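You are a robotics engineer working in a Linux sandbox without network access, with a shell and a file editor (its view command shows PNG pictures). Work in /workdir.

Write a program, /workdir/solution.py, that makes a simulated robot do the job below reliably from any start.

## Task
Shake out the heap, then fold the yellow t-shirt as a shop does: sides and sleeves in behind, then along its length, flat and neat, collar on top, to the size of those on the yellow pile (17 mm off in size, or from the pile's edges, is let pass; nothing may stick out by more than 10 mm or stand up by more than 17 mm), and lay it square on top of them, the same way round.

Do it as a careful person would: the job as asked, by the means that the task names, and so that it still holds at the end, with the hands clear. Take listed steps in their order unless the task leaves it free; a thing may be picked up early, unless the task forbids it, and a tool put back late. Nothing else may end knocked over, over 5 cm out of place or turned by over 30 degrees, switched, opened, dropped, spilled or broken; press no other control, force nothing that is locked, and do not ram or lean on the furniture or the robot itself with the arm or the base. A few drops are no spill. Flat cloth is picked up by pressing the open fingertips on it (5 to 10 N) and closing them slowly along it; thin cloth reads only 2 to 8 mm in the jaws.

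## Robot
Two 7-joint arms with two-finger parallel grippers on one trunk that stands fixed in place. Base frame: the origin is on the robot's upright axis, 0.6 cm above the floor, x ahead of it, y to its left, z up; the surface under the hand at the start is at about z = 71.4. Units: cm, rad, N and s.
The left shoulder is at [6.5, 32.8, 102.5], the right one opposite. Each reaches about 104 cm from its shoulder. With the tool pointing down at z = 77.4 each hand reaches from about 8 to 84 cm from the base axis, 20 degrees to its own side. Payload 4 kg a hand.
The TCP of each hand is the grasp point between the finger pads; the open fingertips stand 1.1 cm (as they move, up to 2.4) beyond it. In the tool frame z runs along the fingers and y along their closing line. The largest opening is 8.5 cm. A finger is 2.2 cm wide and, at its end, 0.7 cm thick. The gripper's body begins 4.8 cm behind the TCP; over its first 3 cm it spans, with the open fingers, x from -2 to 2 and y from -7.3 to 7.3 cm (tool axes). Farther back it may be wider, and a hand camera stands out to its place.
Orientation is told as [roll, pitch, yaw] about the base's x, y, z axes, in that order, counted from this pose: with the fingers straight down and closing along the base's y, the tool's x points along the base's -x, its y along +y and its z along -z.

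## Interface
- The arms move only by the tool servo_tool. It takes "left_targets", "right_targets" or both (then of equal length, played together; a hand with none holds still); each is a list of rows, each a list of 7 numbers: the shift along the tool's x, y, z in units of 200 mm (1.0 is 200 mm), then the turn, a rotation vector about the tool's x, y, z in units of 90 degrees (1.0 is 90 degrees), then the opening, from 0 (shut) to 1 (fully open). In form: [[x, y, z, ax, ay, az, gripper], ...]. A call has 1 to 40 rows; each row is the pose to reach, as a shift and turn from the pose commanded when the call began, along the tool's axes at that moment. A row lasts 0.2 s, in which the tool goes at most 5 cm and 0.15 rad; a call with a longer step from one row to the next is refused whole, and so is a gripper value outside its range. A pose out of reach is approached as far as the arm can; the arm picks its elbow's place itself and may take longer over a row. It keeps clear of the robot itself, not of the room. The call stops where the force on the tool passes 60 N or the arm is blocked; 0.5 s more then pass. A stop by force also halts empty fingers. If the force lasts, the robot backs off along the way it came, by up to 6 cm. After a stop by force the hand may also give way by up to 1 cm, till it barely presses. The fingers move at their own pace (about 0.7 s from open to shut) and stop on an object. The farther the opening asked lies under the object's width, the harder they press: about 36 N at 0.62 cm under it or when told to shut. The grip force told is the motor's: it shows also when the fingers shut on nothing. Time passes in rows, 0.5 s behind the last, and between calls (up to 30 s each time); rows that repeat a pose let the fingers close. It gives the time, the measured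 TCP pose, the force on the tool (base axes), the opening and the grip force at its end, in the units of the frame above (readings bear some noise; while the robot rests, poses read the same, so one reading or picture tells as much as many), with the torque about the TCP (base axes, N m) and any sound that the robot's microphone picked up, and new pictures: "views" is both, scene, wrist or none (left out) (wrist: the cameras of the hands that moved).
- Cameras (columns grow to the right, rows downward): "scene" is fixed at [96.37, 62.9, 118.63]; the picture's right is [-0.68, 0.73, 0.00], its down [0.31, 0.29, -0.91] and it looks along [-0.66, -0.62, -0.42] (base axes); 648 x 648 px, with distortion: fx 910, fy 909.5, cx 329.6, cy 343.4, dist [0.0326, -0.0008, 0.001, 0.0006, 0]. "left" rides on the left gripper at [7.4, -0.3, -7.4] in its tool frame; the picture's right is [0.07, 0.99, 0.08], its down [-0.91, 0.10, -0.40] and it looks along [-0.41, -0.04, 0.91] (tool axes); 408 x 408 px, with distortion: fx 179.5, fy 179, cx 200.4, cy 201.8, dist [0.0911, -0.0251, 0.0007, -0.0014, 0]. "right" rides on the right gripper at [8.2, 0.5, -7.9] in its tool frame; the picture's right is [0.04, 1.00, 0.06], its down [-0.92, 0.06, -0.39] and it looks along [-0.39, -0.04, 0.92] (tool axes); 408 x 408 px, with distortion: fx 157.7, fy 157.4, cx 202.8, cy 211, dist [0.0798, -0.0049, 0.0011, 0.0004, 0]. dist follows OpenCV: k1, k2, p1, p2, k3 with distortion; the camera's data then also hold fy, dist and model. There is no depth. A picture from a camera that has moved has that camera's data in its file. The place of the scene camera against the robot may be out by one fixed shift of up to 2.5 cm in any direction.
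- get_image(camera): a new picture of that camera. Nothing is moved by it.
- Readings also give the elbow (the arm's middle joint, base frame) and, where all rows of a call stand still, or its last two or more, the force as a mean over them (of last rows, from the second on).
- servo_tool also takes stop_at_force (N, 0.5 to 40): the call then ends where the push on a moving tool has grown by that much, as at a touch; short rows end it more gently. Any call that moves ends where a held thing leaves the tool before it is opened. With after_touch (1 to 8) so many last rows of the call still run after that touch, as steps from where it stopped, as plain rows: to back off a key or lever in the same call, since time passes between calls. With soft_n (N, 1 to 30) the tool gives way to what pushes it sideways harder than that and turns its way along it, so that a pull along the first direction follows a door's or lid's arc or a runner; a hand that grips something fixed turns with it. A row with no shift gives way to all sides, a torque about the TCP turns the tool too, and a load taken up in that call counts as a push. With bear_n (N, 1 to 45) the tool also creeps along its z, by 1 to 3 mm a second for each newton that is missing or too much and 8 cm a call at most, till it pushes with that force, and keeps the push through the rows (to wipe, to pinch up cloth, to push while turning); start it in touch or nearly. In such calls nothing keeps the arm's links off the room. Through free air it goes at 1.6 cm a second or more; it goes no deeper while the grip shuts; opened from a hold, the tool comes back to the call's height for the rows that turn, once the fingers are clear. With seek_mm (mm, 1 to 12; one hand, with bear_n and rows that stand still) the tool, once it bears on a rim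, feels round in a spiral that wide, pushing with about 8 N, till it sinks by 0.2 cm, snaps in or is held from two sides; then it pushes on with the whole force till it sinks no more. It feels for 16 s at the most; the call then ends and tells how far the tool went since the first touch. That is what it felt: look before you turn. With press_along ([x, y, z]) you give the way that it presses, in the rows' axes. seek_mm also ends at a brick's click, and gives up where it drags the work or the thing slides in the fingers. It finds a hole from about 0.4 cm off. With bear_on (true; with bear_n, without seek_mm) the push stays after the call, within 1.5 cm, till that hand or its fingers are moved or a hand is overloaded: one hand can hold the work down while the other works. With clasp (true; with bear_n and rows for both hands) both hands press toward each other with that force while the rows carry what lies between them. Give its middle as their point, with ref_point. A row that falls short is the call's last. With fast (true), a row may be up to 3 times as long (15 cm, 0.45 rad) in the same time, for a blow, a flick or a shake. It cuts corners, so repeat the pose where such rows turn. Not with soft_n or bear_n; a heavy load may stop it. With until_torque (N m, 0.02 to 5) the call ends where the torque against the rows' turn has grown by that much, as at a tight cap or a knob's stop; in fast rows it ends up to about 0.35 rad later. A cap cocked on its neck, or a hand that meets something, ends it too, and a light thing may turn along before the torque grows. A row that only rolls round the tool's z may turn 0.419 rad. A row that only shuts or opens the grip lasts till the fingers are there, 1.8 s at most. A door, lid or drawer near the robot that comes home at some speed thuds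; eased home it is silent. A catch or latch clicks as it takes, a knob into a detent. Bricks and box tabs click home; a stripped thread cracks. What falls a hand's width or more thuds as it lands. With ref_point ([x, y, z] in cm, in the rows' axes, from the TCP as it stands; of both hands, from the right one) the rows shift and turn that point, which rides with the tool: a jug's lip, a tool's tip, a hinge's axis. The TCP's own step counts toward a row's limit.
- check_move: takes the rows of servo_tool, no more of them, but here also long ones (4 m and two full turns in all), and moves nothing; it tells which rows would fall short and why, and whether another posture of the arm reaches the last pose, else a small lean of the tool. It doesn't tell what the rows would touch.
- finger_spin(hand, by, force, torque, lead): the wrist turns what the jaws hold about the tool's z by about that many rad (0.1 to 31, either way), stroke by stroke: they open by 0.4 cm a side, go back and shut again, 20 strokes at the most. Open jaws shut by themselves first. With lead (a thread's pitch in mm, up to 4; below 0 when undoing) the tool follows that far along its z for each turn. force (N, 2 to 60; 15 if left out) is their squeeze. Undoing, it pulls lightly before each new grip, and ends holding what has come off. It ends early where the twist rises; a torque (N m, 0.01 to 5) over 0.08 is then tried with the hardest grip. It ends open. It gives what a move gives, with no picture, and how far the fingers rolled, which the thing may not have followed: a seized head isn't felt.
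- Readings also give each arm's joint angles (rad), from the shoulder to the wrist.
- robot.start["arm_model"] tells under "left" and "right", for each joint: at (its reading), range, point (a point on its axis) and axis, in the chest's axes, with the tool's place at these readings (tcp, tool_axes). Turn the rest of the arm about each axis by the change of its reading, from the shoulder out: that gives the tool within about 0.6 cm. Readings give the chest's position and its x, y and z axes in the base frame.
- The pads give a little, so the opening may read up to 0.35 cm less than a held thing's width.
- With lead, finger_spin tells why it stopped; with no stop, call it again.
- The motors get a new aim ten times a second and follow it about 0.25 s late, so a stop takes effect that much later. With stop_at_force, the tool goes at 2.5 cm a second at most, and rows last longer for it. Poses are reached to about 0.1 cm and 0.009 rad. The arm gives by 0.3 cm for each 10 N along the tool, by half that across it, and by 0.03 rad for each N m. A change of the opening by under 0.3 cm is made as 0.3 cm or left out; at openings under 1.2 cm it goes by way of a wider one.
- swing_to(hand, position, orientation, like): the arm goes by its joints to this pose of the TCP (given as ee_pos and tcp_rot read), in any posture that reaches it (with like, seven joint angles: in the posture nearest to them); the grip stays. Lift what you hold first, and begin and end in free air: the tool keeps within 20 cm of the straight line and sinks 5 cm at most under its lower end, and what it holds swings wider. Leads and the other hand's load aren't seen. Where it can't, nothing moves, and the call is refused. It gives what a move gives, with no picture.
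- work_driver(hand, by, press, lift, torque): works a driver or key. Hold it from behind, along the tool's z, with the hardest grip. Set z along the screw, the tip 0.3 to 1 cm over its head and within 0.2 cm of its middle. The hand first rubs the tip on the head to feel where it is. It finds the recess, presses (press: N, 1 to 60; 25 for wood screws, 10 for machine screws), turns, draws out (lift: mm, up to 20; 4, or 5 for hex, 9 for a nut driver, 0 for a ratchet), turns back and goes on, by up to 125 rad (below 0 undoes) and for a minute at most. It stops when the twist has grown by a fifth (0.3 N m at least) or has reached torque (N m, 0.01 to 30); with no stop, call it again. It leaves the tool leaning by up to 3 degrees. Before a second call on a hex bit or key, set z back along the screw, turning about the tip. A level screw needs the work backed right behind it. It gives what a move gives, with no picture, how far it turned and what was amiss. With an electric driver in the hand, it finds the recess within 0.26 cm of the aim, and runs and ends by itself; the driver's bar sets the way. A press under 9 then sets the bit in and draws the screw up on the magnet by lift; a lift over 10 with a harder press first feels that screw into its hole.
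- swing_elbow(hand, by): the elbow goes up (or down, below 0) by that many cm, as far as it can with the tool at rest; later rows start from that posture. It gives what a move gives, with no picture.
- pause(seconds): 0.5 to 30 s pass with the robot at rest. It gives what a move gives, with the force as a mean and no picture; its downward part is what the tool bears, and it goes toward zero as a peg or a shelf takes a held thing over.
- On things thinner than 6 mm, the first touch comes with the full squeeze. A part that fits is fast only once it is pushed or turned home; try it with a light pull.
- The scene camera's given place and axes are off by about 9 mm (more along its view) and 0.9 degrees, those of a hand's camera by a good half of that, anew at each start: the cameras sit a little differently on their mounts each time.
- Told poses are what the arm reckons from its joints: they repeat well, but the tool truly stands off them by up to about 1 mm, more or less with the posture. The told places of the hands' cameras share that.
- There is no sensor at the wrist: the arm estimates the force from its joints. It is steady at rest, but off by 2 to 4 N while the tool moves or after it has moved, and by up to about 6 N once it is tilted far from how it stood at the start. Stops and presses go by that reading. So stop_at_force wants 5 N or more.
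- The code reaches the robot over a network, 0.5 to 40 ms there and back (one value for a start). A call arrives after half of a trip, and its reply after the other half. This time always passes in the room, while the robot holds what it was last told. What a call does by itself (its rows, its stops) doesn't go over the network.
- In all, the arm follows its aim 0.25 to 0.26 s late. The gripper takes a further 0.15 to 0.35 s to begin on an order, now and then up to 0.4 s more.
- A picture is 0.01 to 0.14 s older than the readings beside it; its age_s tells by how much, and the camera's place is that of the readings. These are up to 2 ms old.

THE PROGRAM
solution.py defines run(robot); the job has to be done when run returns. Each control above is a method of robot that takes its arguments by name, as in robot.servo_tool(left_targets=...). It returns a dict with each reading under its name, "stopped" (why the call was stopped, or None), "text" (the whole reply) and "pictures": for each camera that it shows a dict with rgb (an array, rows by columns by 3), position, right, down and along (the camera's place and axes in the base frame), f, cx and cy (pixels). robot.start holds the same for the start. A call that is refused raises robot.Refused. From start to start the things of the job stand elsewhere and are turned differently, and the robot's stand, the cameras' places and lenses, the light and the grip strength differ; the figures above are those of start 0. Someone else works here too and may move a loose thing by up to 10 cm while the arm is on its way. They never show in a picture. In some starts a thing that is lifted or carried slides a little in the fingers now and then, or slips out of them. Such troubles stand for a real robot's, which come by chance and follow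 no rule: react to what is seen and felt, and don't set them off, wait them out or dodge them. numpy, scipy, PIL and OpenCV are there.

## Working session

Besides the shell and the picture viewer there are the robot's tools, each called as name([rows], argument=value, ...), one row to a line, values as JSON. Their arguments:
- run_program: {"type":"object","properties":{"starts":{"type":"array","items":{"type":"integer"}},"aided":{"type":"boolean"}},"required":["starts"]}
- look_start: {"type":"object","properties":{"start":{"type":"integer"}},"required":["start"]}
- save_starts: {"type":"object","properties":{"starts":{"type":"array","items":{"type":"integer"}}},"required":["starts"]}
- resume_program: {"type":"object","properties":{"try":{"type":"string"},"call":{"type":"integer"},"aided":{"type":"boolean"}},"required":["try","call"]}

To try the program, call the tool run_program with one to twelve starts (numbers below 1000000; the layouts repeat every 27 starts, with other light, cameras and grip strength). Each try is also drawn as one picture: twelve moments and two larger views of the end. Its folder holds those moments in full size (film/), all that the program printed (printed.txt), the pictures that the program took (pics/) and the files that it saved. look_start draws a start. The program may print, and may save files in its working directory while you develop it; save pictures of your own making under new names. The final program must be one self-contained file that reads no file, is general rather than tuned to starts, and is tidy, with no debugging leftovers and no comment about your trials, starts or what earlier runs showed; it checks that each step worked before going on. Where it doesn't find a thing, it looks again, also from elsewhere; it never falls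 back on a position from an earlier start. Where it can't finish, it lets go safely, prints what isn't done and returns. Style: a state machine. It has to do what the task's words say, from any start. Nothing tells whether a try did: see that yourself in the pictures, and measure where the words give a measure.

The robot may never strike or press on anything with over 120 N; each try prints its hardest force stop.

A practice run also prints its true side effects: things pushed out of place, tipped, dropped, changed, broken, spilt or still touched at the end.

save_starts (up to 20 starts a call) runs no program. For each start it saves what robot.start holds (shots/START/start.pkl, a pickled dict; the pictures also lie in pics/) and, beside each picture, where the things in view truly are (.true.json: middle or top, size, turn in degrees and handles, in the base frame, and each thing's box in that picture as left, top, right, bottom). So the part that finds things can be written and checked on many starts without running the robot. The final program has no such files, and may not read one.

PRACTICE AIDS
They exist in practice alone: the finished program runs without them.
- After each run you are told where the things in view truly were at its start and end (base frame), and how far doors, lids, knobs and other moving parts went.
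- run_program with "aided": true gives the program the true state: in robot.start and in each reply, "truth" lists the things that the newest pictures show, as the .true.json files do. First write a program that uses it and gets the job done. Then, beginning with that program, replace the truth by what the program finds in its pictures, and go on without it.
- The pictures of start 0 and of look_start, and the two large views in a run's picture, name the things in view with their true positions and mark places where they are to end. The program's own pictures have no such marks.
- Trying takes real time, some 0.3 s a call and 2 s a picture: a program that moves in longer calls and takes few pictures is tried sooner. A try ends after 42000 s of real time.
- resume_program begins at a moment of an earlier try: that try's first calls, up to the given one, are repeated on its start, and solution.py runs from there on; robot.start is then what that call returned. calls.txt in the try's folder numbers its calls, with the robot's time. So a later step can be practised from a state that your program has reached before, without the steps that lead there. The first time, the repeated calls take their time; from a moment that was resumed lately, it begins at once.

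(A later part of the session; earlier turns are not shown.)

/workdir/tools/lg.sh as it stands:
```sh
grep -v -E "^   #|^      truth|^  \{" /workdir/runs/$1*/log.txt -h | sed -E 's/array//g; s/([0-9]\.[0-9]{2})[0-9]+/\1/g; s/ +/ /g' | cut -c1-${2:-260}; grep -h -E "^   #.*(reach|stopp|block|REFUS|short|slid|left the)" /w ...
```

```bash
cd /workdir; bash tools/lg.sh 016; python3 tools/pinches.py 016; python3 tools/both.py 016 2:17-120
```

```text
STATE smooth_sleeves 4
CUFFS [0.78 0.91]
STATE fold_first_side 4
PLAN 0.61 20 ('left', ([80.33, 23.31, 72.97, 0.54, 0.11, 0.11]), ([ 0.3 , 0.05, -0. ]), ([ 0.05, 0.15, -0.03])) ('right', ([52.22, 6.84, 72.74, 0.1 , -0. , 0.03]), ([0.3 , 0.15, 0.29]), ([0.49, 0.25, 0.57]))
SIDE slide 0 moved [-0.17 0.06] -0.41 0.87 [(2, -15.9, 9.6), (10, -15.9, 9.8), (20, -15.9, 9.7), (30, -23.5, 9.8), (38, -17.1, 10.2)]
STATE fold_second_side 20
PLAN 1.93 20 ('left', ([73.03, 53.03, 73.08, -0.25, 0.23, -0.1 ]), ([0.25, 0. , 0. ]), ([0.74, 0.16, 0.19])) ('right', ([39.64, 51.41, 73.49, 1.14, 0.32, 0.62]), ([0.25, 0.55, 0.52]), ([-0.65, 0.43, 0.19]))
fold_second_side: the cloth slipped out of a hand
STATE recover 26
 2   7 fold_first_side l lean 0.16 dF  4.1 z  0.03  0.23 o 0.24>0.24 | r lean 0.04 dF  8.7 z -0.06  0.17 o 0.24>0.24
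 2  23 fold_second_side l lean 0.27 dF  9.8 z  0.04  0.19 o 0.16>0.00 | r lean 0.71 dF  5.7 z  0.01  0.15 o 0.20>0.20
```

View /workdir/view/a.png

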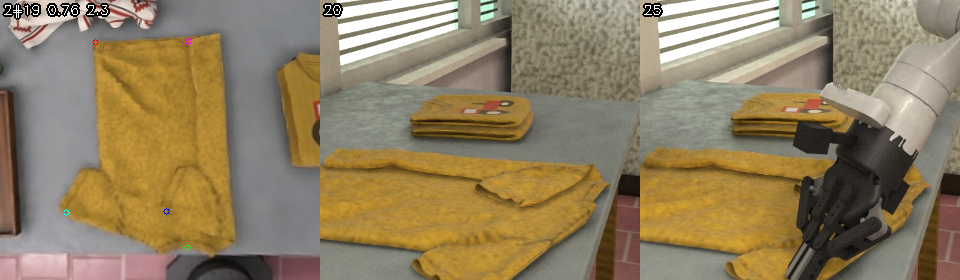

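```bash
cd /workdir && ls && wc -l src/*.py exp/*.py tools/*.py && cat src/a_motion.py
```

```text
exp
mk.sh
old
pics
rs.sh
runs
shots
solution.py
src
start0
tools
view
   280 src/a_motion.py
   301 src/b_vision.py
   121 src/c_shirt.py
   161 src/m_bench.py
   218 src/n_hands.py
   419 src/s_states.py
    46 exp/base.py
    56 exp/dev.py
    18 exp/e1.py
    48 exp/e2.py
    36 exp/e3.py
    74 exp/e4.py
    83 exp/e5.py
    16 exp/e6.py
     2 exp/e7.py
     3 exp/f1.py
     2 exp/f2.py
    28 exp/lib.py
     2 exp/r.py
    11 tools/big.py
    21 tools/both.py
    15 tools/common.py
     5 tools/ed.py
    10 tools/harn.py
    21 tools/kin0.py
    18 tools/lint.py
    13 tools/maps.py
   110 tools/mock.py
    14 tools/mont.py
    19 tools/pinches.py
    17 tools/place.py
     4 tools/seq.py
     9 tools/story.py
    15 tools/summ.py
    43 tools/t_ba.py
    10 tools/t_cls.py
    12 tools/t_cls2.py
    20 tools/t_col.py
    22 tools/t_map.py
    36 tools/top.py
    24 tools/tops.py
     6 tools/wr.py
  2389 total
from collections import namedtuple
from itertools import combinations, permutations, product

import numpy as np
import cv2
from scipy import ndimage, optimize
from scipy.spatial.transform import Rotation

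HANDS = ("left", "right")
FULL_OPENING = 8.5
TIP = 2.4                # shut fingertips beyond the TCP
CAMERA = np.array([8.0, 0.0, -7.8])      # roughly where a hand carries its camera
JOINT_MARGINS = np.array([0.1] * 6 + [0.35])
X, Y, Z, YAW, LEAN_X, LEAN_Y, GAP = range(7)


class Trouble(Exception):
    """A step could not be done."""


def unit(v):
    v = np.asarray(v, float)
    return v / max(np.linalg.norm(v), 1e-9)


def heading(angle):
    return np.array([np.cos(angle), np.sin(angle)])


def angle_of(v):
    return float(np.arctan2(v[1], v[0]))


def across(v):
    """The plane vector v turned a quarter turn to the left."""
    return np.array([-v[1], v[0]])


def wrap(angle):
    return (angle + np.pi) % (2 * np.pi) - np.pi


def rectangle(length, width):
    return np.array([[1, 1], [1, -1], [-1, -1], [-1, 1]]) * [length / 2, width / 2]


def other(hand):
    return "right" if hand == "left" else "left"


def pose(xy, z, yaw, lean=(0.0, 0.0), gap=0.0):
    """Place of the shut fingertips, bearing of the camera's side, lean of the fingers, opening."""
    return np.array([xy[0], xy[1], z, yaw, lean[0], lean[1], gap], float)


def changed(p, dz=0.0, gap=None, shift=(0.0, 0.0)):
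    q = p.copy()
    q[:3] += (shift[0], shift[1], dz)
    if gap is not None:
        q[GAP] = gap
    return q


def lean_matrix(lean):
    return cv2.Rodrigues(np.array([lean[1], -lean[0], 0.0]))[0]


def tool_frame(p):
    """TCP and tool axes (columns) of a pose."""
    c, s = heading(p[YAW])
    axes = lean_matrix(p[LEAN_X:GAP]) @ np.array([[c, s, 0], [s, -c, 0], [0, 0, -1]])
    return p[:3] - TIP * axes[:, 2], axes


def fingertips(p):
    """The outer corners of both fingertips, which draw back as they open."""
    drawn_back = 5.69 - np.sqrt(5.715 ** 2 - (p[GAP] / 2 - 0.55) ** 2)
    return p[:3] + np.c_[rectangle(2.2, p[GAP] + 1.4), [-drawn_back] * 4] @ tool_frame(p)[1].T


def set_down(p, z):
    """The pose moved up or down till its lowest fingertip is at the level z."""
    return changed(p, z - fingertips(p)[:, 2].min())


class Arm:
    """What one arm reaches with its elbow up."""

    def __init__(self, model, chest):
        points = np.array(model["point"]) + chest
        self.shoulder = np.array([points[0, 0], points[0, 1], points[1, 2]])
        self.upper = np.linalg.norm(points[3] - points[1])
        self.fore = np.linalg.norm(points[5] - points[3])
        self.hand = np.linalg.norm(np.array(model["tcp"]) + chest - points[5])
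        self.sense = np.sign(model["axis"][0][2])
        self.limits = np.array(model["range"])[:, 1]

    def bearing(self, xy):
        return angle_of(np.asarray(xy[:2]) - self.shoulder[:2])

    def wrist(self, p):
        """Where the wrist is, from the shoulder."""
        tcp, axes = tool_frame(p)
        return tcp - self.hand * axes[:, 2] - self.shoulder

    def joints(self, p):
        """Joint angles for a pose, or None where the wrist is too far or too near."""
        wrist, axes = self.wrist(p), tool_frame(p)[1]
        a, b, d = self.upper, self.fore, np.linalg.norm(wrist)
        if not 27.0 < d < a + b - 1.2:
            return None
        swing = angle_of(wrist)
        elbow = np.pi - np.arccos((a * a + b * b - d * d) / (2 * a * b))
        lift = np.arccos(wrist[2] / d) - np.arccos((a * a + d * d - b * b) / (2 * a * d))
        (cs, ss), (cp, sp) = heading(swing), heading(lift + elbow)
        forearm = np.array([[cs * cp, -ss, cs * sp], [ss * cp, cs, ss * sp], [-sp, 0, cp]])
        m = forearm.T @ axes * [-1, -1, 1]
        roll, bend = np.arctan2(m[1, 2], m[0, 2]), np.arccos(np.clip(m[2, 2], -1, 1))
        spin = np.arctan2(m[2, 1], -m[2, 0])
        if abs(roll) > 2.0:
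            roll, bend, spin = wrap(roll + np.pi), -bend, spin + np.pi
        spin = swing - p[YAW] + wrap(spin - swing + p[YAW])
        return np.array([self.sense * swing, lift, 0.0, elbow, -self.sense * roll, bend, -self.sense * spin])

    def reaches(self, p, joints=7):
        q = self.joints(p)
        return q is not None and bool(np.all((np.abs(q) < self.limits - JOINT_MARGINS)[:joints]))

    def leaning(self, p, most=1.3):
        """The pose with the least further lean along the arm that is in reach, or None."""
        out = heading(self.bearing(p)) * (1 if np.linalg.norm(self.wrist(p)) > 33 else -1)
        for extra in np.arange(0.0, most + 1e-6, 0.05):
            q = p.copy()
            q[LEAN_X:GAP] += extra * out
            if self.reaches(q, joints=6):
                return q
        return None

    def watching(self, target, distance, turn=0.0, aside=(0.0, 0.0)):
        """A pose whose camera has the target at that distance, clear of the fingers; or None."""
        bearing = self.bearing(target)
        offset = CAMERA + [aside[0] * distance, aside[1] * distance, distance - TIP]
        for lean in np.arange(0.0, 1.3, 0.05):
            p = pose((0, 0), 0, bearing + turn, lean * heading(bearing), FULL_OPENING)
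            p[:3] = target - tool_frame(p)[1] @ offset
            if self.reaches(p):
                return p
        return None

    def balls(self, p):
        """Middles and radii of balls that cover the hand and the arm."""
        tcp, axes = tool_frame(p)
        finger, knuckle = 0.6 + p[GAP] / 2, 3.6 + p[GAP] / 4
        local = np.array([[0, finger, 0, 1.8], [0, -finger, 0, 1.8], [0, knuckle, -6, 2.4], [0, -knuckle, -6, 2.4],
                          [*CAMERA, 3.0], [6, 0, -16, 4.5], [-4, 0, -10, 3.5]]
                         + [[0, 0, z, 5.0] for z in (-11, -16, -21, -26, -31)])
        wrist = tcp - self.hand * axes[:, 2]
        span = np.linalg.norm(wrist - self.shoulder)
        along = (wrist - self.shoulder) / span
        foot = (self.upper ** 2 - self.fore ** 2 + span ** 2) / (2 * span)
        rise = np.sqrt(max(self.upper ** 2 - foot ** 2, 0))
        elbow = self.shoulder + foot * along + rise * unit(np.array([0, 0, 1]) - along[2] * along)
        shares = np.linspace(0.2, 1, 5)
        limbs = [end + np.outer(shares, elbow - end) for end in (wrist, self.shoulder)]
        column = self.shoulder - np.outer([0, 7, 14, 21], [0, 0, 1])
        return (np.vstack([tcp + local[:, :3] @ axes.T, *limbs, column]),
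                np.r_[local[:, 3], np.tile(5 + 0.17 * rise * shares, 2), [5.5] * 4])


def room_between(first, second):
    """The least distance between two sets of balls."""
    (a, ra), (b, rb) = first, second
    return float((np.linalg.norm(a[:, None] - b, axis=2) - ra[:, None] - rb).min())


class Motion:
    """Plays paths of poses on the two hands."""

    def __init__(self, robot):
        self.robot = robot
        self.reading = robot.start
        chest = np.array(robot.start["chest position"])
        self.arm = {h: Arm(robot.start["arm_model"][h], chest) for h in HANDS}
        self.at = {}
        for h in HANDS:
            self.at[h] = self.measured(h)

    def measured(self, hand):
        axes = self.axes(hand)
        tip = np.array(self.reading[hand + "_ee_pos"]) + TIP * axes[:, 2]
        lean = unit(axes[:2, 2]) * np.arccos(np.clip(-axes[2, 2], -1, 1))
        bearing = self.arm[hand].bearing(tip)
        yaw = bearing + wrap(angle_of(lean_matrix(lean).T @ axes[:, 0]) - bearing)
        return pose(tip, tip[2], yaw, lean, min(self.opening(hand), FULL_OPENING))

    def axes(self, hand):
        return Rotation.from_euler("xyz", self.reading[hand + "_tcp_rot"]).as_matrix() * [-1, 1, -1]

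    def opening(self, hand):
        return float(self.reading[hand + "_opening"])

    def force(self, hand):
        return np.array(self.reading[hand + "_contact_force"])

    def note(self, reply):
        """Keeps a reply; tells whether the hands stand where they were sent."""
        self.reading = reply
        arrived = True
        for h in HANDS:
            real = self.measured(h)
            off = np.linalg.norm(real[:3] - self.at[h][:3]) > 0.9
            off = off or np.abs(tool_frame(real)[1] - tool_frame(self.at[h])[1]).max() > 0.05
            if off:
                self.at[h] = changed(real, gap=self.at[h][GAP])
                arrived = False
        return arrived and not reply["stopped"]

    def clearance(self, poses):
        """The least distance between the two arms at these poses."""
        return room_between(*(self.arm[h].balls(poses.get(h, self.at[h])) for h in HANDS))

    def rows(self, hand, poses):
        origin, frame = tool_frame(self.at[hand])
        rows = []
        for p in poses:
            tcp, axes = tool_frame(p)
            turn = Rotation.from_matrix(frame.T @ axes).as_rotvec() / (np.pi / 2)
            row = [*(frame.T @ (tcp - origin) / 20.0), *turn, np.clip(p[GAP] / FULL_OPENING, 0, 1)]
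            rows.append([float(v) for v in row])
        return rows

    def play(self, paths, **options):
        """One row for each pose of the paths; tells whether all were done."""
        count = len(next(iter(paths.values())))
        for first in range(0, count, 40):
            part = {h: path[first:first + 40] for h, path in paths.items()}
            reply = self.robot.servo_tool(**{h + "_targets": self.rows(h, part[h]) for h in part}, **options)
            for h in part:
                self.at[h] = part[h][-1].copy()
            done = self.note(reply)
            if reply["stopped"] or "bear_n" in options or "out of reach" in reply["text"]:
                for h in part:
                    self.at[h] = changed(self.measured(h), gap=part[h][-1][GAP])
            if not done:
                return False
        return True

    def between(self, stations, step=4.6, turn=0.14):
        """Paths through the stations (each a dict of poses by hand) in rows of at most that step and turn."""
        hands = [h for h in HANDS if any(h in s for s in stations)]
        last = {h: self.at[h] for h in hands}
        paths = {h: [] for h in hands}
        for station in stations:
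            goal = {h: station.get(h, last[h]) for h in hands}
            count = 1
            for h in hands:
                d = goal[h] - last[h]
                spin = abs(d[YAW]) + np.linalg.norm(d[LEAN_X:GAP])
                way = np.linalg.norm(d[:3]) + TIP * np.linalg.norm(d[LEAN_X:GAP])
                count = max(count, int(np.ceil(max(way / station.get("step", step), spin / turn) - 1e-6)))
            for h in hands:
                paths[h] += [last[h] + (goal[h] - last[h]) * k / count for k in range(1, count + 1)]
            last = goal
        return paths

    def go(self, *stations, step=4.6, **options):
        if step > 5.0:
            return self.play(self.between(stations, step, 0.03 * step), fast=True, **options)
        return self.play(self.between(stations, step), **options)

    def swing(self, hand, p):
        """Goes to a pose by the joints, into the posture with the elbow up."""
        tcp, axes = tool_frame(p)
        angles = Rotation.from_matrix(axes * [-1, 1, -1]).as_euler("xyz")
        self.reading = self.robot.swing_to(hand=hand, position=tcp.tolist(), orientation=angles.tolist(),
                                           like=self.arm[hand].joints(p).tolist())
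        self.at[hand] = changed(self.measured(hand), gap=self.at[hand][GAP])

    def rest(self, seconds=0.5):
        self.note(self.robot.pause(seconds=seconds))
```

```bash
cd /workdir && cat src/n_hands.py
```

```text
# ---------------------------------------------------------------- handling cloth

# Where the inner fingertip comes down, the way from there into the cloth, the opening,
# how much the closing direction matters, and how thick the cloth lies there.
Grip = namedtuple("Grip", "xy inward gap strict thick")

# Where a held point goes and how high over the table, how far the cloth has been turned
# by then, how far it has been turned over (0.5 while it hangs), and how the fingers lean.
Stop = namedtuple("Stop", "xy height turn over lean", defaults=(0.0, 0.5, (0.0, 0.0)))

LEANS = [np.arange(*limits) for limits in ((0, 0.24, 0.05), (0.25, 0.69, 0.05), (0.7, 1.06, 0.05), (-0.25, -0.64, -0.05))]
MOST_TURN = 2.7
APPROACH = 7.0           # the height from which two hands come down to a pinch


class Hands(Bench):
    """Plans and plays pinches, and the ways that the pinched cloth is carried."""

    def body_height(self, hand, p):
        middles, radii = self.arm[hand].balls(p)
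        return (middles[2:12, 2] - radii[2:12]).min() - self.z

    def crowding(self, hand, p, height):
        """How far the hand's body reaches into other things, if these are that high."""
        middles, radii = (part[2:12] for part in self.arm[hand].balls(p))
        over = np.maximum(middles[:, 2] - self.z - height, 0)
        aside = np.maximum(self.table.off_things(middles[:, :2]), 0)
        return max(0.0, (radii - np.hypot(over, aside)).max())

    def pinches(self, hand, grip, floor=0.0):
        """(cost, open pose, shut pose) of the ways to take a grip, cheapest first."""
        arm, found = self.arm[hand], []
        bearing = arm.bearing(grip.xy)
        for off, side in product(np.radians(np.arange(-75, 76, 15)), (1, -1)):
            closing = heading(angle_of(grip.inward) + off)
            turn = wrap(angle_of(closing) + side * np.pi / 2 - bearing)
            for leans in LEANS if abs(turn) < MOST_TURN else ():
                for lean in leans:
                    tilt = lean * heading(bearing + turn) + grip.thick / grip.gap * closing
                    p = pose(grip.xy - closing * grip.gap / 2, self.z + floor + np.sin(abs(lean)), bearing + turn,
                             tilt, grip.gap)
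                    if arm.reaches(p) and arm.reaches(changed(p, 3)):
                        p = set_down(p, self.z + floor)
                        found.append((grip.strict * off ** 2 + lean ** 2 + 0.02 * turn ** 2,
                                      p, changed(p, gap=0.0, shift=closing * grip.gap / 2)))
                        break
        if not floor:
            found = [(cost + 0.03 * self.crowding(hand, p, 10.0), p, shut) for cost, p, shut in found
                     if self.table.off_things(fingertips(p)[:, :2]).min() > 0.3 and self.table.edge.into(p[:2])[0] > 0.3
                     and self.crowding(hand, p, 4.0) < 0.3 and self.body_height(hand, p) > 0]
        return sorted(found, key=lambda f: f[0])

    def holding(self, hand, stop, yaw, lean):
        """A pose in reach that holds cloth at the stop, or None."""
        arm = self.arm[hand]
        if abs(yaw - arm.bearing(stop.xy)) > MOST_TURN:
            return None
        p = arm.leaning(pose(stop.xy, self.z + stop.height, yaw, lean + stop.lean), 1.6)
        if p is None or not arm.reaches(p):
            return None
        p = changed(set_down(changed(p, gap=1.5), p[Z]), gap=0.0)
        return p if self.body_height(hand, p) > min(stop.height - 1.0, 5.0) else None

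    def dodging(self, hand, stop, beside, spread):
        """The lean that takes a wrist away from the other arm, whose hand is at the stop beside."""
        shoulder = self.arm[other(hand)].shoulder[:2]
        line = Frame(shoulder, angle_of(beside.xy - shoulder))
        along, aside = line.into(stop.xy) - line.into(beside.xy)
        if along > 0:
            return unit(beside.xy - stop.xy) * np.clip(0.035 * (spread - np.hypot(along, aside)), 0, 0.7)
        lean = np.clip(0.035 * (spread - SIDE[hand] * aside), 0, 0.9)
        return lean * unit(-SIDE[hand] * line.left - along / 15 * heading(self.arm[hand].bearing(stop.xy)))

    def carries(self, hand, pinches, course, dodges, toward, most):
        """(cost, poses, balls) of the best ways to carry a pinch along the course.

        As far as it can, the hand turns and leans with the cloth between its pads, so that this is
        bent but not wrung; `toward` points from the held edge into the cloth.
        """
        cloth, trials = Frame((0, 0), angle_of(toward)), []
        for cost, p, shut in pinches:
            closing, lean = unit(cloth.into((shut - p)[:2])), cloth.into(p[LEAN_X:GAP])
            twist, slant = -2 * angle_of(closing), angle_of(closing) + lean @ across(closing)
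            for turned, leant in ((1, 1), (1, 0.5), (1, 0), (0.7, 0), (0.35, 0), (0, 0))[:6 if abs(twist) > 0.6 else 3]:
                hanging = leant * np.sign(slant) * np.clip(abs(slant) - V['slack'], 0, V['slant'])
                wrung = 0.25 * (twist * (1 - turned)) ** 2 + V['wrung'] * (slant - hanging) ** 2
                trials.append((cost + wrung + 0.03 * (twist * turned) ** 2, p, shut, twist * turned, leant * lean, hanging))
        found = []
        for cost, p, shut, twist, lying, hanging in sorted(trials, key=lambda t: t[0]):
            path = [p, shut]
            for stop, dodge in zip(course, dodges):
                flat = 1 - 2 * stop.over
                lean = Frame((0, 0), cloth.angle + stop.turn).out(lying * (flat, abs(flat)) + (0, (1 - abs(flat)) * hanging))
                lean += unit(dodge) * max(0, unit(dodge) @ (dodge - lean))
                path.append(self.holding(hand, stop, p[YAW] + stop.turn + stop.over * twist, lean))
                if path[-1] is None:
                    break
            else:
                halfway = [(a + b) / 2 for a, b in zip(path[1:], path[2:])]
                over = self.raised(hand, p, self.z + APPROACH)
                found.append((cost, path, [self.arm[hand].balls(q) for q in path + halfway + [over]]))
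                if len(found) == most:
                    break
        return found

    def plan(self, grips, courses, toward, hands=None):
        """The poses, from the pinch on, of the hands that best take these grips along their courses; or None."""
        orders = [hands] if hands else list(permutations(HANDS, len(grips)))
        pinches = {(h, k): self.pinches(h, grips[k]) for order in orders for k, h in enumerate(order)}
        for spread in (20, 27, 34, 42) if len(grips) > 1 else (0,):
            options = []
            for order in orders:
                ways = []
                for k, h in enumerate(order):
                    leans = [self.dodging(h, *stops, spread) for stops in zip(courses[k], courses[-1 - k])]
                    ways.append(self.carries(h, pinches[h, k], courses[k], leans, toward, 50 if spread else 1))
                far = sum(np.linalg.norm(g.xy - self.arm[h].shoulder[:2]) for g, h in zip(grips, order))
                options += [(sum(w[0] for w in choice) + 0.002 * far, order, choice) for choice in product(*ways)]
            for cost, order, choice in sorted(options, key=lambda o: o[0]):
                if not spread or all(room_between(*balls) > 1.5 for balls in zip(choice[0][2], choice[1][2])):
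                    print('PLAN %.2f' % cost, spread, *[(h, w[1][0][:6], w[1][:5][-1][3:6], w[1][-1][3:6]) for h, w in zip(order, choice)])  #DEV
                    self.cost = cost, spread  #DEV
                    return {h: w[1] for h, w in zip(order, choice)}
        return None

    def grip_at(self, tip, inward, bite, strict=1.0, thick=0.13):
        """A grip on a corner or edge, deeper in where other things or the table's edge leave no room."""
        gap = bite + 1.2
        for deeper in np.arange(0.0, 6.0, 0.5):
            xy = tip + (bite + deeper) * inward
            if self.table.off_things(xy - (gap + 0.7) * inward)[0] > 1.0 \
                    and self.table.edge.into(xy - gap / 2 * inward)[0] > 0.5:
                break
        return Grip(xy, inward, gap, strict, thick)

    def pinch(self, paths, park=True):
        """Takes the cloth at the start of each path; a hand that misses tries again farther in."""
        idle = {h: self.parked(h, self.centre) for h in HANDS if park and h not in paths}
        self.travel({**idle, **{h: path[0] for h, path in paths.items()}}, APPROACH if len(paths) > 1 else SAFE)
        ways = {h: unit((path[1] - path[0])[:2]) for h, path in paths.items()}
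        missing = list(paths)
        for deeper in (0.0, 0.7, 1.5):
            self.nip({h: changed(paths[h][0], gap=paths[h][0][GAP] + deeper, shift=deeper / 2 * ways[h])
                      for h in missing}, ways)
            snap(self)  #DEV
            missing = [h for h in paths if self.opening(h) < 0.13]
            if not missing:
                return
            print('MISSED', missing)  #DEV
            self.let_go(*missing, gap=2.0)
            self.go({h: changed(self.at[h], 2.5) for h in missing})
        raise Trouble("a pinch took no cloth")

    def nip(self, poses, ways):
        """Presses the open fingertips on the cloth, and shuts the outer finger along it against the inner one."""
        above, shutting = {}, {}
        for h, p in poses.items():
            along = tool_frame(p)[1][:, 2]
            above[h] = changed(p, 0.2 - 0.6 * along[2], shift=-0.6 * along[:2])
        self.carry({h: changed(p, 3.0) for h, p in above.items()}, {"step": 1.1, **above}, empty=True)
        self.play({h: [p] * 5 for h, p in above.items()}, bear_n=8)
        for h, p in poses.items():
            sink = np.clip(self.at[h][Z] - p[Z] - 0.1, 0, 0.2)
            shutting[h] = [changed(self.at[h], -sink, gap * p[GAP], moved * p[GAP] * ways[h])
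                           for gap, moved in ((0.8, 0.0), (0.6, 0.12), (0.45, 0.27), (0.33, 0.4), (0.0, 0.4))]
        self.play(shutting)

    def holds(self, hand):
        return self.at[hand][GAP] == 0 and self.opening(hand) > 0.06

    def carry(self, *stations, step=4.6, empty=False):
        """Goes through the stations, and checks that the hands got there with what they hold."""
        arrived = self.go(*stations, step=step)
        if not empty and not all(self.holds(h) for h in HANDS if h in stations[-1]):
            raise Trouble("the cloth slipped out of a hand")
        off = max(np.linalg.norm(self.at[h][:3] - stations[-1][h][:3]) for h in HANDS if h in stations[-1])
        if not arrived and off > 1.5:
            raise Trouble("a hand didn't get to its place")

    def follow(self, paths, first=0, last=None, step=4.6):
        """Carries the pinched cloth through these stops of its course."""
        stations = [dict(zip(paths, poses)) for poses in zip(*paths.values())][2:]
        self.carry(*stations[first:last], step=step)
        snap(self)  #DEV

    def let_go(self, *hands, gap=4.5):
        self.play({h: [changed(self.at[h], gap=gap)] for h in hands})

    def wipe_off(self, ways, length, gap=2.5):
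        """Opens a little and strokes the pinched cloth flat, each hand along its way."""
        self.let_go(*ways, gap=gap)
        ends = {h: self.raised(h, changed(self.at[h], shift=length * way), self.at[h][Z]) for h, way in ways.items()}
        self.go({"step": 1.0, **ends}, {"step": 2.0, **{h: self.raised(h, p, p[Z] + 4) for h, p in ends.items()}})
        snap(self)  #DEV

    def carrying(self, hand, xy, height, yaw=None, lean=(0.0, 0.0)):
        """A pose in reach that holds cloth high over a place."""
        arm = self.arm[hand]
        bearing = arm.bearing(xy)
        turn = 0.0 if yaw is None else np.clip(yaw - bearing, -2.5, 2.5)
        p = arm.leaning(pose(xy, self.z + height, bearing + turn, lean), 1.6)
        if p is None:
            raise Trouble("a place is out of reach")
        return p

    def carrying_pair(self, frame, width, height, yaws):
        """Poses that hold cloth left and right of a frame, with the wrists spread as far as the arms need."""
        for spread in np.arange(0.0, 0.81, 0.05):
            poses = {h: self.carrying(h, frame.out((0, SIDE[h] * width / 2)), height, yaws[h],
                                      -SIDE[h] * spread * frame.left) for h in HANDS}
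            if self.clearance(poses) > 2.5:
                return poses
        raise Trouble("the arms are in each other's way")

    def shake(self, *hands, by=9.0, times=2):
        self.play({h: [changed(self.at[h], dz) for dz in (-by, 0) * times + (0,)] for h in hands}, fast=True)
```

```bash
cd /workdir && cat src/s_states.py
```

```text
# ---------------------------------------------------------------- the job

FOLDED_LENGTH, FOLDED_WIDTH = 22.2, 18.5
MOST_LOOKS = 24


def blend(a, b, share, turn):
    """The frame that share of the way from a to b, which differ by that turn."""
    return Frame(a.origin + share * (b.origin - a.origin), a.angle + share * turn)


def arc(xy, crease, land):
    """The course that folds a held point over a crease (a frame on it that points the way of the fold)."""
    radius = -crease.into(xy)[0]
    return [Stop(xy + crease.ahead * radius * (t + (1 - np.cos(np.pi * t)) / 2),
                 np.sin(np.pi * t) * (V['rise'] * radius + 0.3) + land * t, over=t) for t in np.arange(1, 7) / 6]


class Folding(Hands):
    """The state machine. Each state is a method that gives the next state, or None at the end."""

    def __init__(self, robot):
        super().__init__(robot)
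        self.place = None         # where the shirt is to lie flat, front down
        self.blot = None          # the cloth as last seen
        self.shirt = None         # the shirt's own frame as last seen
        self.laid = []            # where the hands last laid it down
        self.shaken = False
        self.face_up = True
        self.looks = 0

    def work(self, state=None):
        state = state or self.survey
        while state:
            mark(self, state)  #DEV
            try:
                state = state()
            except (Trouble, self.robot.Refused) as trouble:
                print(f"{state.__name__}: {trouble}")
                if state in (self.survey, self.sort_out):
                    return False
                state = self.recover
        return True

    # -- seeing the cloth

    def look(self, xy=None, span=54.0, height=0.3, hand=None, park=True):
        """Finds the cloth in a picture that takes in so much of the table round a place."""
        xy = self.place.out((21, 0)) if xy is None else xy
        pile = np.c_[np.tile(self.pile.out(rectangle(24, 20)), (2, 1)), [self.z] * 4 + [self.pile_z] * 4]
        near = self.nearer_hand(xy)
        for h, wider in ((hand, 0), (hand, 8)) if hand else ((near, 0), (other(near), 0), (near, 10)):
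            turn = np.clip(wrap(self.table.edge.angle - self.arm[h].bearing(xy)), -0.6, 0.6)
            view = self.overlook(h, xy, span + wider, turn, park)
            self.blot = view and find_cloth(view, self.centre, self.z + height, pile)
            if self.blot:
                if park: snap(self)  #DEV
                return self.blot
        raise Trouble("the shirt wasn't seen")

    def is_face_up(self, flat):
        """Whether the front of the shirt's lower part faces up; as believed where that can't be seen."""
        ink = self.blot.grid.area(self.blot.inked)
        if ink < 0.6:
            return self.face_up and not flat
        return ink > 30 and np.linalg.norm(self.shirt.into(self.blot.grid.middle(self.blot.inked)) - PRINT_MIDDLE) < 6

    # -- states

    def survey(self):
        self.look_round()
        self.calibrate_cameras()
        heap = self.map_table()
        self.touch_table(heap)
        self.place = self.choose_place()
        save_survey(self, heap)  #DEV
        return self.sort_out

    def choose_place(self):
        """The best place for the flat shirt: collar at the near edge, clear of things, hem in reach."""
        edge = self.table.edge

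        def cost(place):
            rim = self.table.off_things(place.out(RIM))
            reach = max(np.linalg.norm(place.out((2, -8 * SIDE[h])) - self.arm[h].shoulder[:2]) for h in HANDS)
            ledge = edge.into(place.out([[41.6, 9.3], [41.6, -9.3]]))[:, 0].min()
            return (2 * max(0, 3 - rim[RIM[:, 0] > 20].min()) + max(0, 4 - rim[RIM[:, 0] < 20].min())
                    + 0.05 * max(0, reach - 88) ** 2 + 1.5 * max(0, 2 - ledge) ** 2
                    + 20 * wrap(place.angle + np.pi - edge.angle) ** 2)

        middle = edge.into(self.centre)[1]
        return min((Frame(edge.out((v, middle + u)), edge.angle + np.pi + turn) for v, u, turn
                    in product(np.arange(41, 47, 0.5), np.arange(-12, 12.1, 0.5), np.arange(-0.2, 0.21, 0.1))), key=cost)

    def sort_out(self):
        """Looks how the shirt lies, and picks what brings it nearer to lying flat on its front."""
        self.looks += 1
        if self.looks > V['looks']:
            raise Trouble("the shirt wouldn't come to lie neatly")
        blot = self.look()
        agreement, self.shirt = blot.hem()
        print('SEEN area %.0f hem %.2f ink %.1f' % (blot.area, agreement, blot.grid.area(blot.inked)))  #DEV
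        if self.shaken and agreement > 0.72:
            body = blot.fit(BODY_RIM, self.shirt)
            flat = blot.agreement(BODY_RIM, body) > 0.78
            self.face_up = self.is_face_up(flat)
            rolled = body.into(self.shirt.origin)[0]
            print('   flat %.2f up %s rolled %.1f off' % (blot.agreement(BODY_RIM, body), self.face_up, rolled), self.place.into(body.origin), np.degrees(wrap(body.angle - self.place.angle)))  #DEV
            if flat and not self.face_up and rolled < V['rolled'] and abs(wrap(body.angle - self.place.angle)) < 0.3 \
                    and np.linalg.norm(body.origin - self.place.origin) < 6:
                self.shirt = body
                return self.smooth_sleeves
            return self.lift_by_hem
        return self.lift_by_tips if self.shaken and blot.area > 600 else self.shake_out

    def shake_out(self):
        """Shakes the shirt from one hand, then from its lowest end, and takes the end that is lowest then."""
        blot = self.blot
        tip = blot.outline[np.argmax(np.linalg.norm(blot.outline - blot.middle, axis=1)
                                     + 3 * np.minimum(self.table.grid.read(self.table.room, blot.outline), 6))]
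        hand = self.nearer_hand(tip)
        self.take_end(hand, tip, park=True)
        self.trail(hand)
        self.let_go(hand)
        self.go({hand: self.parked(hand, self.centre), other(hand): self.raised(other(hand), self.at[other(hand)], self.z + 20)}, step=9)
        self.trail(other(hand))
        self.shaken = True
        return self.spread

    def take_end(self, hand, tip, park=False):
        grip = self.grip_at(tip, self.blot.inward(tip), 3.0, strict=0.3)
        for _, p, shut in self.pinches(hand, grip):
            if park or self.clearance({hand: p}) > 2:
                return self.pinch({hand: [p, shut]}, park)
        raise Trouble("the shirt's end can't be reached")

    def trail(self, hand):
        """Shakes the held shirt, trails it over the table, and takes its last end with the other hand."""
        line = Frame(self.place.out((22, 0)), self.table.edge.angle + SIDE[hand] * np.pi / 2)
        self.carry({hand: self.raised(hand, self.at[hand], self.z + 22)},
                   {hand: self.carrying(hand, line.out((-12, 0)), 58)}, step=9)
        self.shake(hand)
        self.carry({hand: self.carrying(hand, line.out((-14, 0)), 50)},
                   {hand: self.carrying(hand, line.out((23, 0)), 17)}, step=6)
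        outline = self.look(line.out((-8, 0)), 40, 0.6, other(hand), park=False).outline
        away = outline - self.at[hand][:2]
        self.take_end(other(hand), outline[np.argmax(np.linalg.norm(away, axis=1) * (away @ line.ahead < 0))])

    def lift_by_tips(self):
        """Takes two far corners, other than the pair that it was laid down by."""
        tips = self.blot.tips(2.15)
        fresh = [all(np.linalg.norm(tip - xy) > 9 for xy in self.laid) for tip in tips]
        pairs = [(np.linalg.norm(tips[a] - tips[b]), a, b) for a, b in combinations(range(len(tips)), 2)
                 if fresh[a] or fresh[b]]
        for distance, *pair in sorted(pairs, reverse=True)[:3]:
            ends = sorted((tips[k] for k in pair), key=lambda tip: -tip @ self.table.edge.left)
            grips = [self.grip_at(tip, self.blot.inward(tip), 2.6, strict=0.5) for tip in ends]
            turn = wrap(angle_of(self.table.edge.left) - angle_of(ends[0] - ends[1]))
            paths = distance > 34 and self.plan(grips, [[Stop(g.xy, 20, turn, 0)] for g in grips],
                                                self.table.edge.ahead, HANDS)
            if paths:
                self.pinch(paths)
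                return self.spread
        return self.shake_out

    def spread(self):
        """Stretches and shakes the shirt between both hands, and draws it over the near edge onto the table."""
        span = (self.at["left"] - self.at["right"])[:3]
        start = Frame((self.at["left"] + self.at["right"]) / 2, angle_of(span) - np.pi / 2)
        edge = self.table.edge
        lane = Frame(edge.out((0, edge.into(self.place.out((22, 0)))[1])), edge.angle)
        turn, width = wrap(edge.angle - start.angle), np.linalg.norm(span) - 3
        yaws = {h: self.at[h][YAW] for h in HANDS}

        def station(ahead, height, share=1.0, narrower=0.0):
            frame = blend(start, Frame(lane.out((ahead, 0)), 0), share, turn)
            return self.carrying_pair(frame, width - narrower, height, {h: yaws[h] + share * turn for h in HANDS})

        self.carry(*[station(6, 20 + 28 * share, share) for share in np.linspace(0, 1, 4)], step=8)
        self.shake(*HANDS)
        while width < 52 and (self.force("right") - self.force("left"))[:2] @ edge.left < 8:
            width += 2
            self.carry(station(6, 48))
        width -= 2
        print('WIDTH', width)  #DEV
        self.carry(station(6, 48))
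        self.shake(*HANDS)
        narrower = next((n for n in range(12) if self.table.off_things(
            lane.out([[33, s * (width - n) / 2] for s in (1, -1)])).min() > 3), 12)
        self.carry(station(-6, 44), station(-3, 12), station(26, 10), station(33, 4, narrower=narrower))
        self.laid, self.face_up = [self.at[h][:2] for h in HANDS], True
        self.let_go(*HANDS)
        return self.sort_out

    def hem_plan(self, hem, corners, goal, over, by_edge):
        """Paths that take the shirt by its hem's corners and lay it in the goal, turned over or not."""
        grips = [self.grip_at(*corner, V['bite'], strict=V['strict']) for corner in corners]
        way = -1 if over else 1
        turn = wrap(angle_of(way * goal.ahead) - hem.angle)
        if abs(turn) > 2.3:
            return None
        inset = V['bite'] / np.sqrt(2)
        back = self.table.edge.into(goal.origin)[0]
        laying = ([(back - 6, 48), (back + 5, 44), (back + 3, 12), (back / 2, 9)] if by_edge else [(26, 48), (26, 36), (15, 18)])
        laying = [(*s, 0.5) for s in laying] + [(inset + 5, 5, 0.2 + 0.6 * over), (inset, V['land'], over)]
        frames = [Frame(goal.out((x, 0)), hem.angle + turn) for x, _, _ in laying]
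        start = Frame(hem.out((9, 0)), hem.angle)
        courses = []
        for side in (1, -1):
            held = (0, side * (HEM[1] - inset + V['taut']))
            courses.append([Stop(blend(start, frames[0], share, turn).out(held), height, share * turn)
                            for share, height in ((0, 16), (0.25, 32), (0.6, 44))]
                           + [Stop(frame.out(held), height, turn, part)
                              for frame, (_, height, part) in zip(frames, laying)])
        return self.plan(grips, courses, hem.ahead)

    def lift_by_hem(self):
        """Lays the shirt on its front in its place; or sideways first, where the hands have to change corners."""
        corners = [self.blot.corner(self.shirt, HEM * m) for m in (1, MIRROR)]
        goal = self.place
        paths = self.hem_plan(self.shirt, corners, goal, self.face_up, True)
        sign = SIDE[self.nearer_hand(self.centre)]
        for turn in sign * np.array([-1.5, -1.7, -1.9, 1.5, 1.3, 1.7, -1.3]):
            if not paths:
                goal = Frame(self.place.out((24, 0)) - 15 * heading(self.place.angle + turn), self.place.angle + turn)
                later = [(goal.out(HEM * m), unit(goal.out((1, -1) * m) - goal.origin)) for m in (np.ones(2), MIRROR)]
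                paths = (self.hem_plan(goal, later, self.place, False, True)
                         and self.hem_plan(self.shirt, corners, goal, self.face_up, False))
                print('SIDEWAYS', turn, bool(paths))  #DEV
        if not paths:
            return self.lift_by_tips
        self.pinch(paths)
        self.follow(paths, 0, 4, step=8)
        if V['shake']: self.shake(*HANDS)
        self.follow(paths, 4)
        self.laid, self.face_up = [self.at[h][:2] for h in HANDS], False
        self.wipe_off({h: unit(np.sign(goal.into(self.at[h][:2])[1]) * goal.left - goal.ahead) for h in HANDS}, V['wipe'])
        return self.sort_out

    def smooth_sleeves(self):
        """Strokes the sleeves outward where a cuff is turned back."""
        for height in V['rake']:
            out = [self.blot.cover(self.shirt.out(CUFF_BAND * m)) for m in (1, MIRROR)]
            print('CUFFS', np.array(out))  #DEV
            if min(out) > 0.7:
                break
            stations = [{}, {}, {}, {"step": 1.2}, {}]
            for h in HANDS:
                line = self.shirt.out(np.linspace(*SLEEVE_AXIS, 20) * [1, -SIDE[h]])
                end = line[max(8, np.count_nonzero(self.table.off_things(line) > 2.4) - 1)]
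                yaw = self.arm[h].bearing(end) + wrap(angle_of(end - line[0]) - self.arm[h].bearing(end))
                for station, xy, over in zip(stations, [line[0]] * 3 + [end] * 2, (4, 1.2, 0, 0, 4)):
                    p = self.raised(h, pose(xy, 0, yaw, gap=3.5), self.z + 5)
                    station[h] = set_down(p, self.z + height + over)
            self.travel(stations[0])
            self.carry(*stations, empty=True)
            self.shirt = self.look().fit(BODY_RIM, self.shirt)
        return self.fold_first_side

    def fold(self, grips, courses, way):
        """Folds the gripped cloth over, with a hand for each grip; tells whether the arms can."""
        paths = self.plan(grips, courses, way)
        if paths:
            self.pinch(paths)
            if len(courses[0]) > 6: self.follow(paths, 0, -5, step=2.0)  #DEV
            self.follow(paths, -5 if len(courses[0]) > 6 else 0, -3, step=3.0)
            self.follow(paths, -3, step=3.0)
            self.wipe_off({h: 2 * (g.inward @ way) * way - g.inward for h, g in zip(paths, grips)}, V['wipe'])
        return bool(paths)

    def fold_side(self, side, line, slide=0.0):
        """Draws the shirt so far toward one side, and folds that side in along a line of the shirt's frame."""
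        shirt, blot, flip = self.shirt, self.blot, np.array([1, side])
        outward = side * shirt.left
        low, high = shirt.out(line) + (slide + V['curl']) * outward
        crease = Frame(low, angle_of(high - low) - side * np.pi / 2)
        cuff = blot.farthest(outward, shirt.out(SLEEVE * flip), 7)
        grips = [self.grip_at(*blot.corner(shirt, HEM * flip), V['bite'], strict=V['strict']),
                 self.grip_at(cuff, blot.inward(cuff), V['bite1'], strict=0.5)]
        courses = [arc(g.xy + slide * outward, crease, land) for g, land in zip(grips, (1.1, 1.3))]
        if slide:
            for grip, course, height in zip(grips, courses, (2.2, 6.0)):
                sag = 0.09 * height ** 1.5
                course[:1] = [Stop(grip.xy + (way - sag) * outward, height, over=0.1) for way in (0, slide)]
        return self.fold(grips, courses, crease.ahead)

    def fold_first_side(self):
        """Folds in the side that is toward the pile, having drawn the shirt to where both hands reach well."""
        shirt = self.shirt

        def reach(slide):
            return max(np.linalg.norm(shirt.out((0, slide - 8 * SIDE[h])) - self.arm[h].shoulder[:2]) for h in HANDS)

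        flank = np.linspace(HEM, (40, HEM[1]), 20)
        slides = [s for s in range(3, 14) if self.table.off_things(shirt.out(flank + (0, s))).min() > V['spare']]
        for slide in sorted([0] + slides, key=reach)[::2] + [0]:
            self.slid = slide  #DEV
            if self.fold_side(1, CREASE, slide):
                break
        else:
            raise Trouble("the first side is out of reach")
        rim = RIM[(RIM[:, 1] < 7) & (RIM[:, 1] > -16)]
        guess = Frame(shirt.out((0, slide)), shirt.angle)
        self.shirt = self.look(guess.out((21, 0)), height=0.5).fit(rim, guess)
        print('SIDE slide', slide, 'moved', shirt.into(self.shirt.out((20, 0))) - (20, 0), np.degrees(self.shirt.angle - shirt.angle), self.blot.agreement(rim, self.shirt), profile(self.blot, self.shirt, (2, 10, 20, 30, 38)))  #DEV
        if self.blot.agreement(rim, self.shirt) < 0.7 or np.abs(self.blot.flank(self.shirt, CREASE) - CREASE).max() > 2.5:
            raise Trouble("the first side doesn't lie neatly")
        return self.fold_second_side

    def fold_second_side(self):
        """Folds in the other side, at the pile's width from the first crease."""
        if not self.fold_side(-1, self.blot.flank(self.shirt, CREASE) - CREASE * [0, 2]):
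            raise Trouble("the second side is out of reach")
        self.look(self.shirt.out((21, 0)), height=0.9)
        print('SIDE', profile(self.blot, self.shirt, (2, 10, 20, 30, 38)))  #DEV
        return self.fold_length

    def end_grips(self, frame, aside, bite, thick):
        """Grips through all layers on the rear end of a folded piece, so far to each side of its middle line."""
        grips = []
        for side in (1, -1):
            line = frame.out(np.linspace((-30, side * aside), (0, side * aside), 300))
            xy = line[np.argmax(self.blot.inside(line) > 0)] + bite * frame.ahead
            grips.append(Grip(xy, unit(frame.ahead - V['diag'] * side * frame.left), 4.8, 0.6, thick))
        return grips

    def fold_length(self):
        """Folds the hem onto the shoulders."""
        strip, length, width = self.blot.box(self.shirt.angle)
        print('STRIP', length, width)  #DEV
        if abs(width - FOLDED_WIDTH) > 5 or length < 38:
            raise Trouble("the sides don't lie neatly")
        crease = Frame(strip.out((-V['short'] / 2, 0)), strip.angle)
        grips = self.end_grips(strip, width / 2 - V['in2'], V['bite2'], 0.35)
        if not self.fold(grips, [arc(g.xy, crease, V['land2']) for g in grips], crease.ahead):
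            raise Trouble("the hem is out of reach")
        self.shirt = Frame(strip.out((FOLDED_LENGTH / 2, 0)), strip.angle)
        return self.draw_from_edge

    def look_at_packet(self):
        """Finds the folded shirt; gives its length and width."""
        self.shirt, length, width = self.look(self.shirt.origin, 42, 1.5).box(self.shirt.angle)
        print('PACKET', length, width, profile(self.blot, self.shirt, (-8, -4, 0, 4, 8)))  #DEV
        if abs(width - FOLDED_WIDTH) > 5 or abs(length - FOLDED_LENGTH) > 5:
            raise Trouble("the fold isn't neat")
        return length, width

    def draw_from_edge(self):
        """Draws the folded shirt away from the table's edge, so that fingers have room before its collar."""
        length, _ = self.look_at_packet()
        packet = self.shirt
        way = 5.5 - self.table.edge.into(packet.out((length / 2, 0)))[0]
        if way > 2:
            grip = self.grip_at(packet.out((-length / 2, 0)), packet.ahead, 2.8, 2.0, 0.3)
            paths = self.plan([grip], [[Stop(grip.xy - d * packet.ahead, 0.8, 0, 0) for d in (0.5, way)]], packet.ahead)
            if not paths:
                raise Trouble("the fold is out of reach")
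            self.pinch(paths)
            self.follow(paths, step=1.5)
            self.wipe_off({h: -packet.ahead for h in paths}, 1.0, 3.5)
        return self.stack

    def find_pile(self):
        for hand, distance in ((self.nearer_hand(self.pile.origin), 34), ("left", 50), ("right", 50)):
            view = self.watch(hand, self.pile.origin, self.pile_z, distance)
            for spots in find_prints(view, self.pile.origin, 70, self.pile_z) if view else []:
                seen = Frame.matching(PRINT_SPOTS, spots)
                if np.abs(self.pile.out(PRINT_SPOTS) - spots).max() > 0.6:
                    self.pile = seen
                return
        raise Trouble("the pile wasn't seen")

    def stack(self):
        """Takes the folded shirt by its shoulders, and lays it over onto the pile."""
        self.find_pile()
        length, width = self.look_at_packet()
        packet = Frame(self.shirt.origin, self.shirt.angle + np.pi)
        grips = self.end_grips(packet, V['y4'], V['bite4'], V['thick'])
        turn, top = wrap(self.pile.angle - packet.angle), self.pile_z - self.z
        courses = []
        for grip in grips:
            x, y = packet.into(grip.xy)
            courses.append([Stop(packet.out((x + ahead, y)), height, 0, over)
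                            for ahead, height, over in ((3, 7, 0.2), (10, 16, 0.4), (17, 25, 0.5))]
                           + [Stop(self.pile.out((ahead, y)), top + height, turn, over)
                              for ahead, height, over in ((-15, 23, 0.5), (-15, 16.5, 0.5), (-3, 12, 0.65), (4, 6, 0.85),
                                                          (V['more4'] - x, V['land4'], 1.0))])
        paths = self.plan(grips, courses, packet.ahead)
        if not paths:
            raise Trouble("the pile is out of reach")
        self.pinch(paths)
        self.follow(paths, 0, 3, step=3.0)
        self.follow(paths, 3, 6, step=3.5)
        self.follow(paths, 6, step=2.0)
        self.wipe_off({h: unit(self.pile.ahead + V['out4'] * s * self.pile.left) for h, s in zip(paths, (1, -1))}, V['wipe4'], V['open4'])
        return self.check

    def check(self):
        view = self.overlook(self.nearer_hand(self.pile.origin), self.pile.origin, 44)
        snap(self); stereo(self)  #DEV
        blot = find_cloth(view, self.pile.origin, self.pile_z + 1.8, None)
        top, length, width = blot.box(self.pile.angle)
        print('RESULT', self.pile.into(top.origin), np.degrees(top.angle - self.pile.angle), length, width, profile(blot, self.pile, (-8, -4, 0, 4, 8)))  #DEV
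        return None

    def recover(self):
        """Brings what the hands still hold over the middle of the table, and lets it go there."""
        if V['stop']: return None  #DEV
        hands = [h for h in HANDS if self.holds(h)]
        if hands:
            self.go({h: self.raised(h, self.at[h], max(self.at[h][Z], self.z + 25)) for h in HANDS})
            hand = hands[0]
            self.let_go(other(hand))
            self.travel({other(hand): self.parked(other(hand), self.centre)})
            self.go({hand: self.carrying(hand, self.centre, 55)}, {hand: self.carrying(hand, self.centre, 10)}, step=7)
        self.let_go(*HANDS)
        return self.sort_out
```

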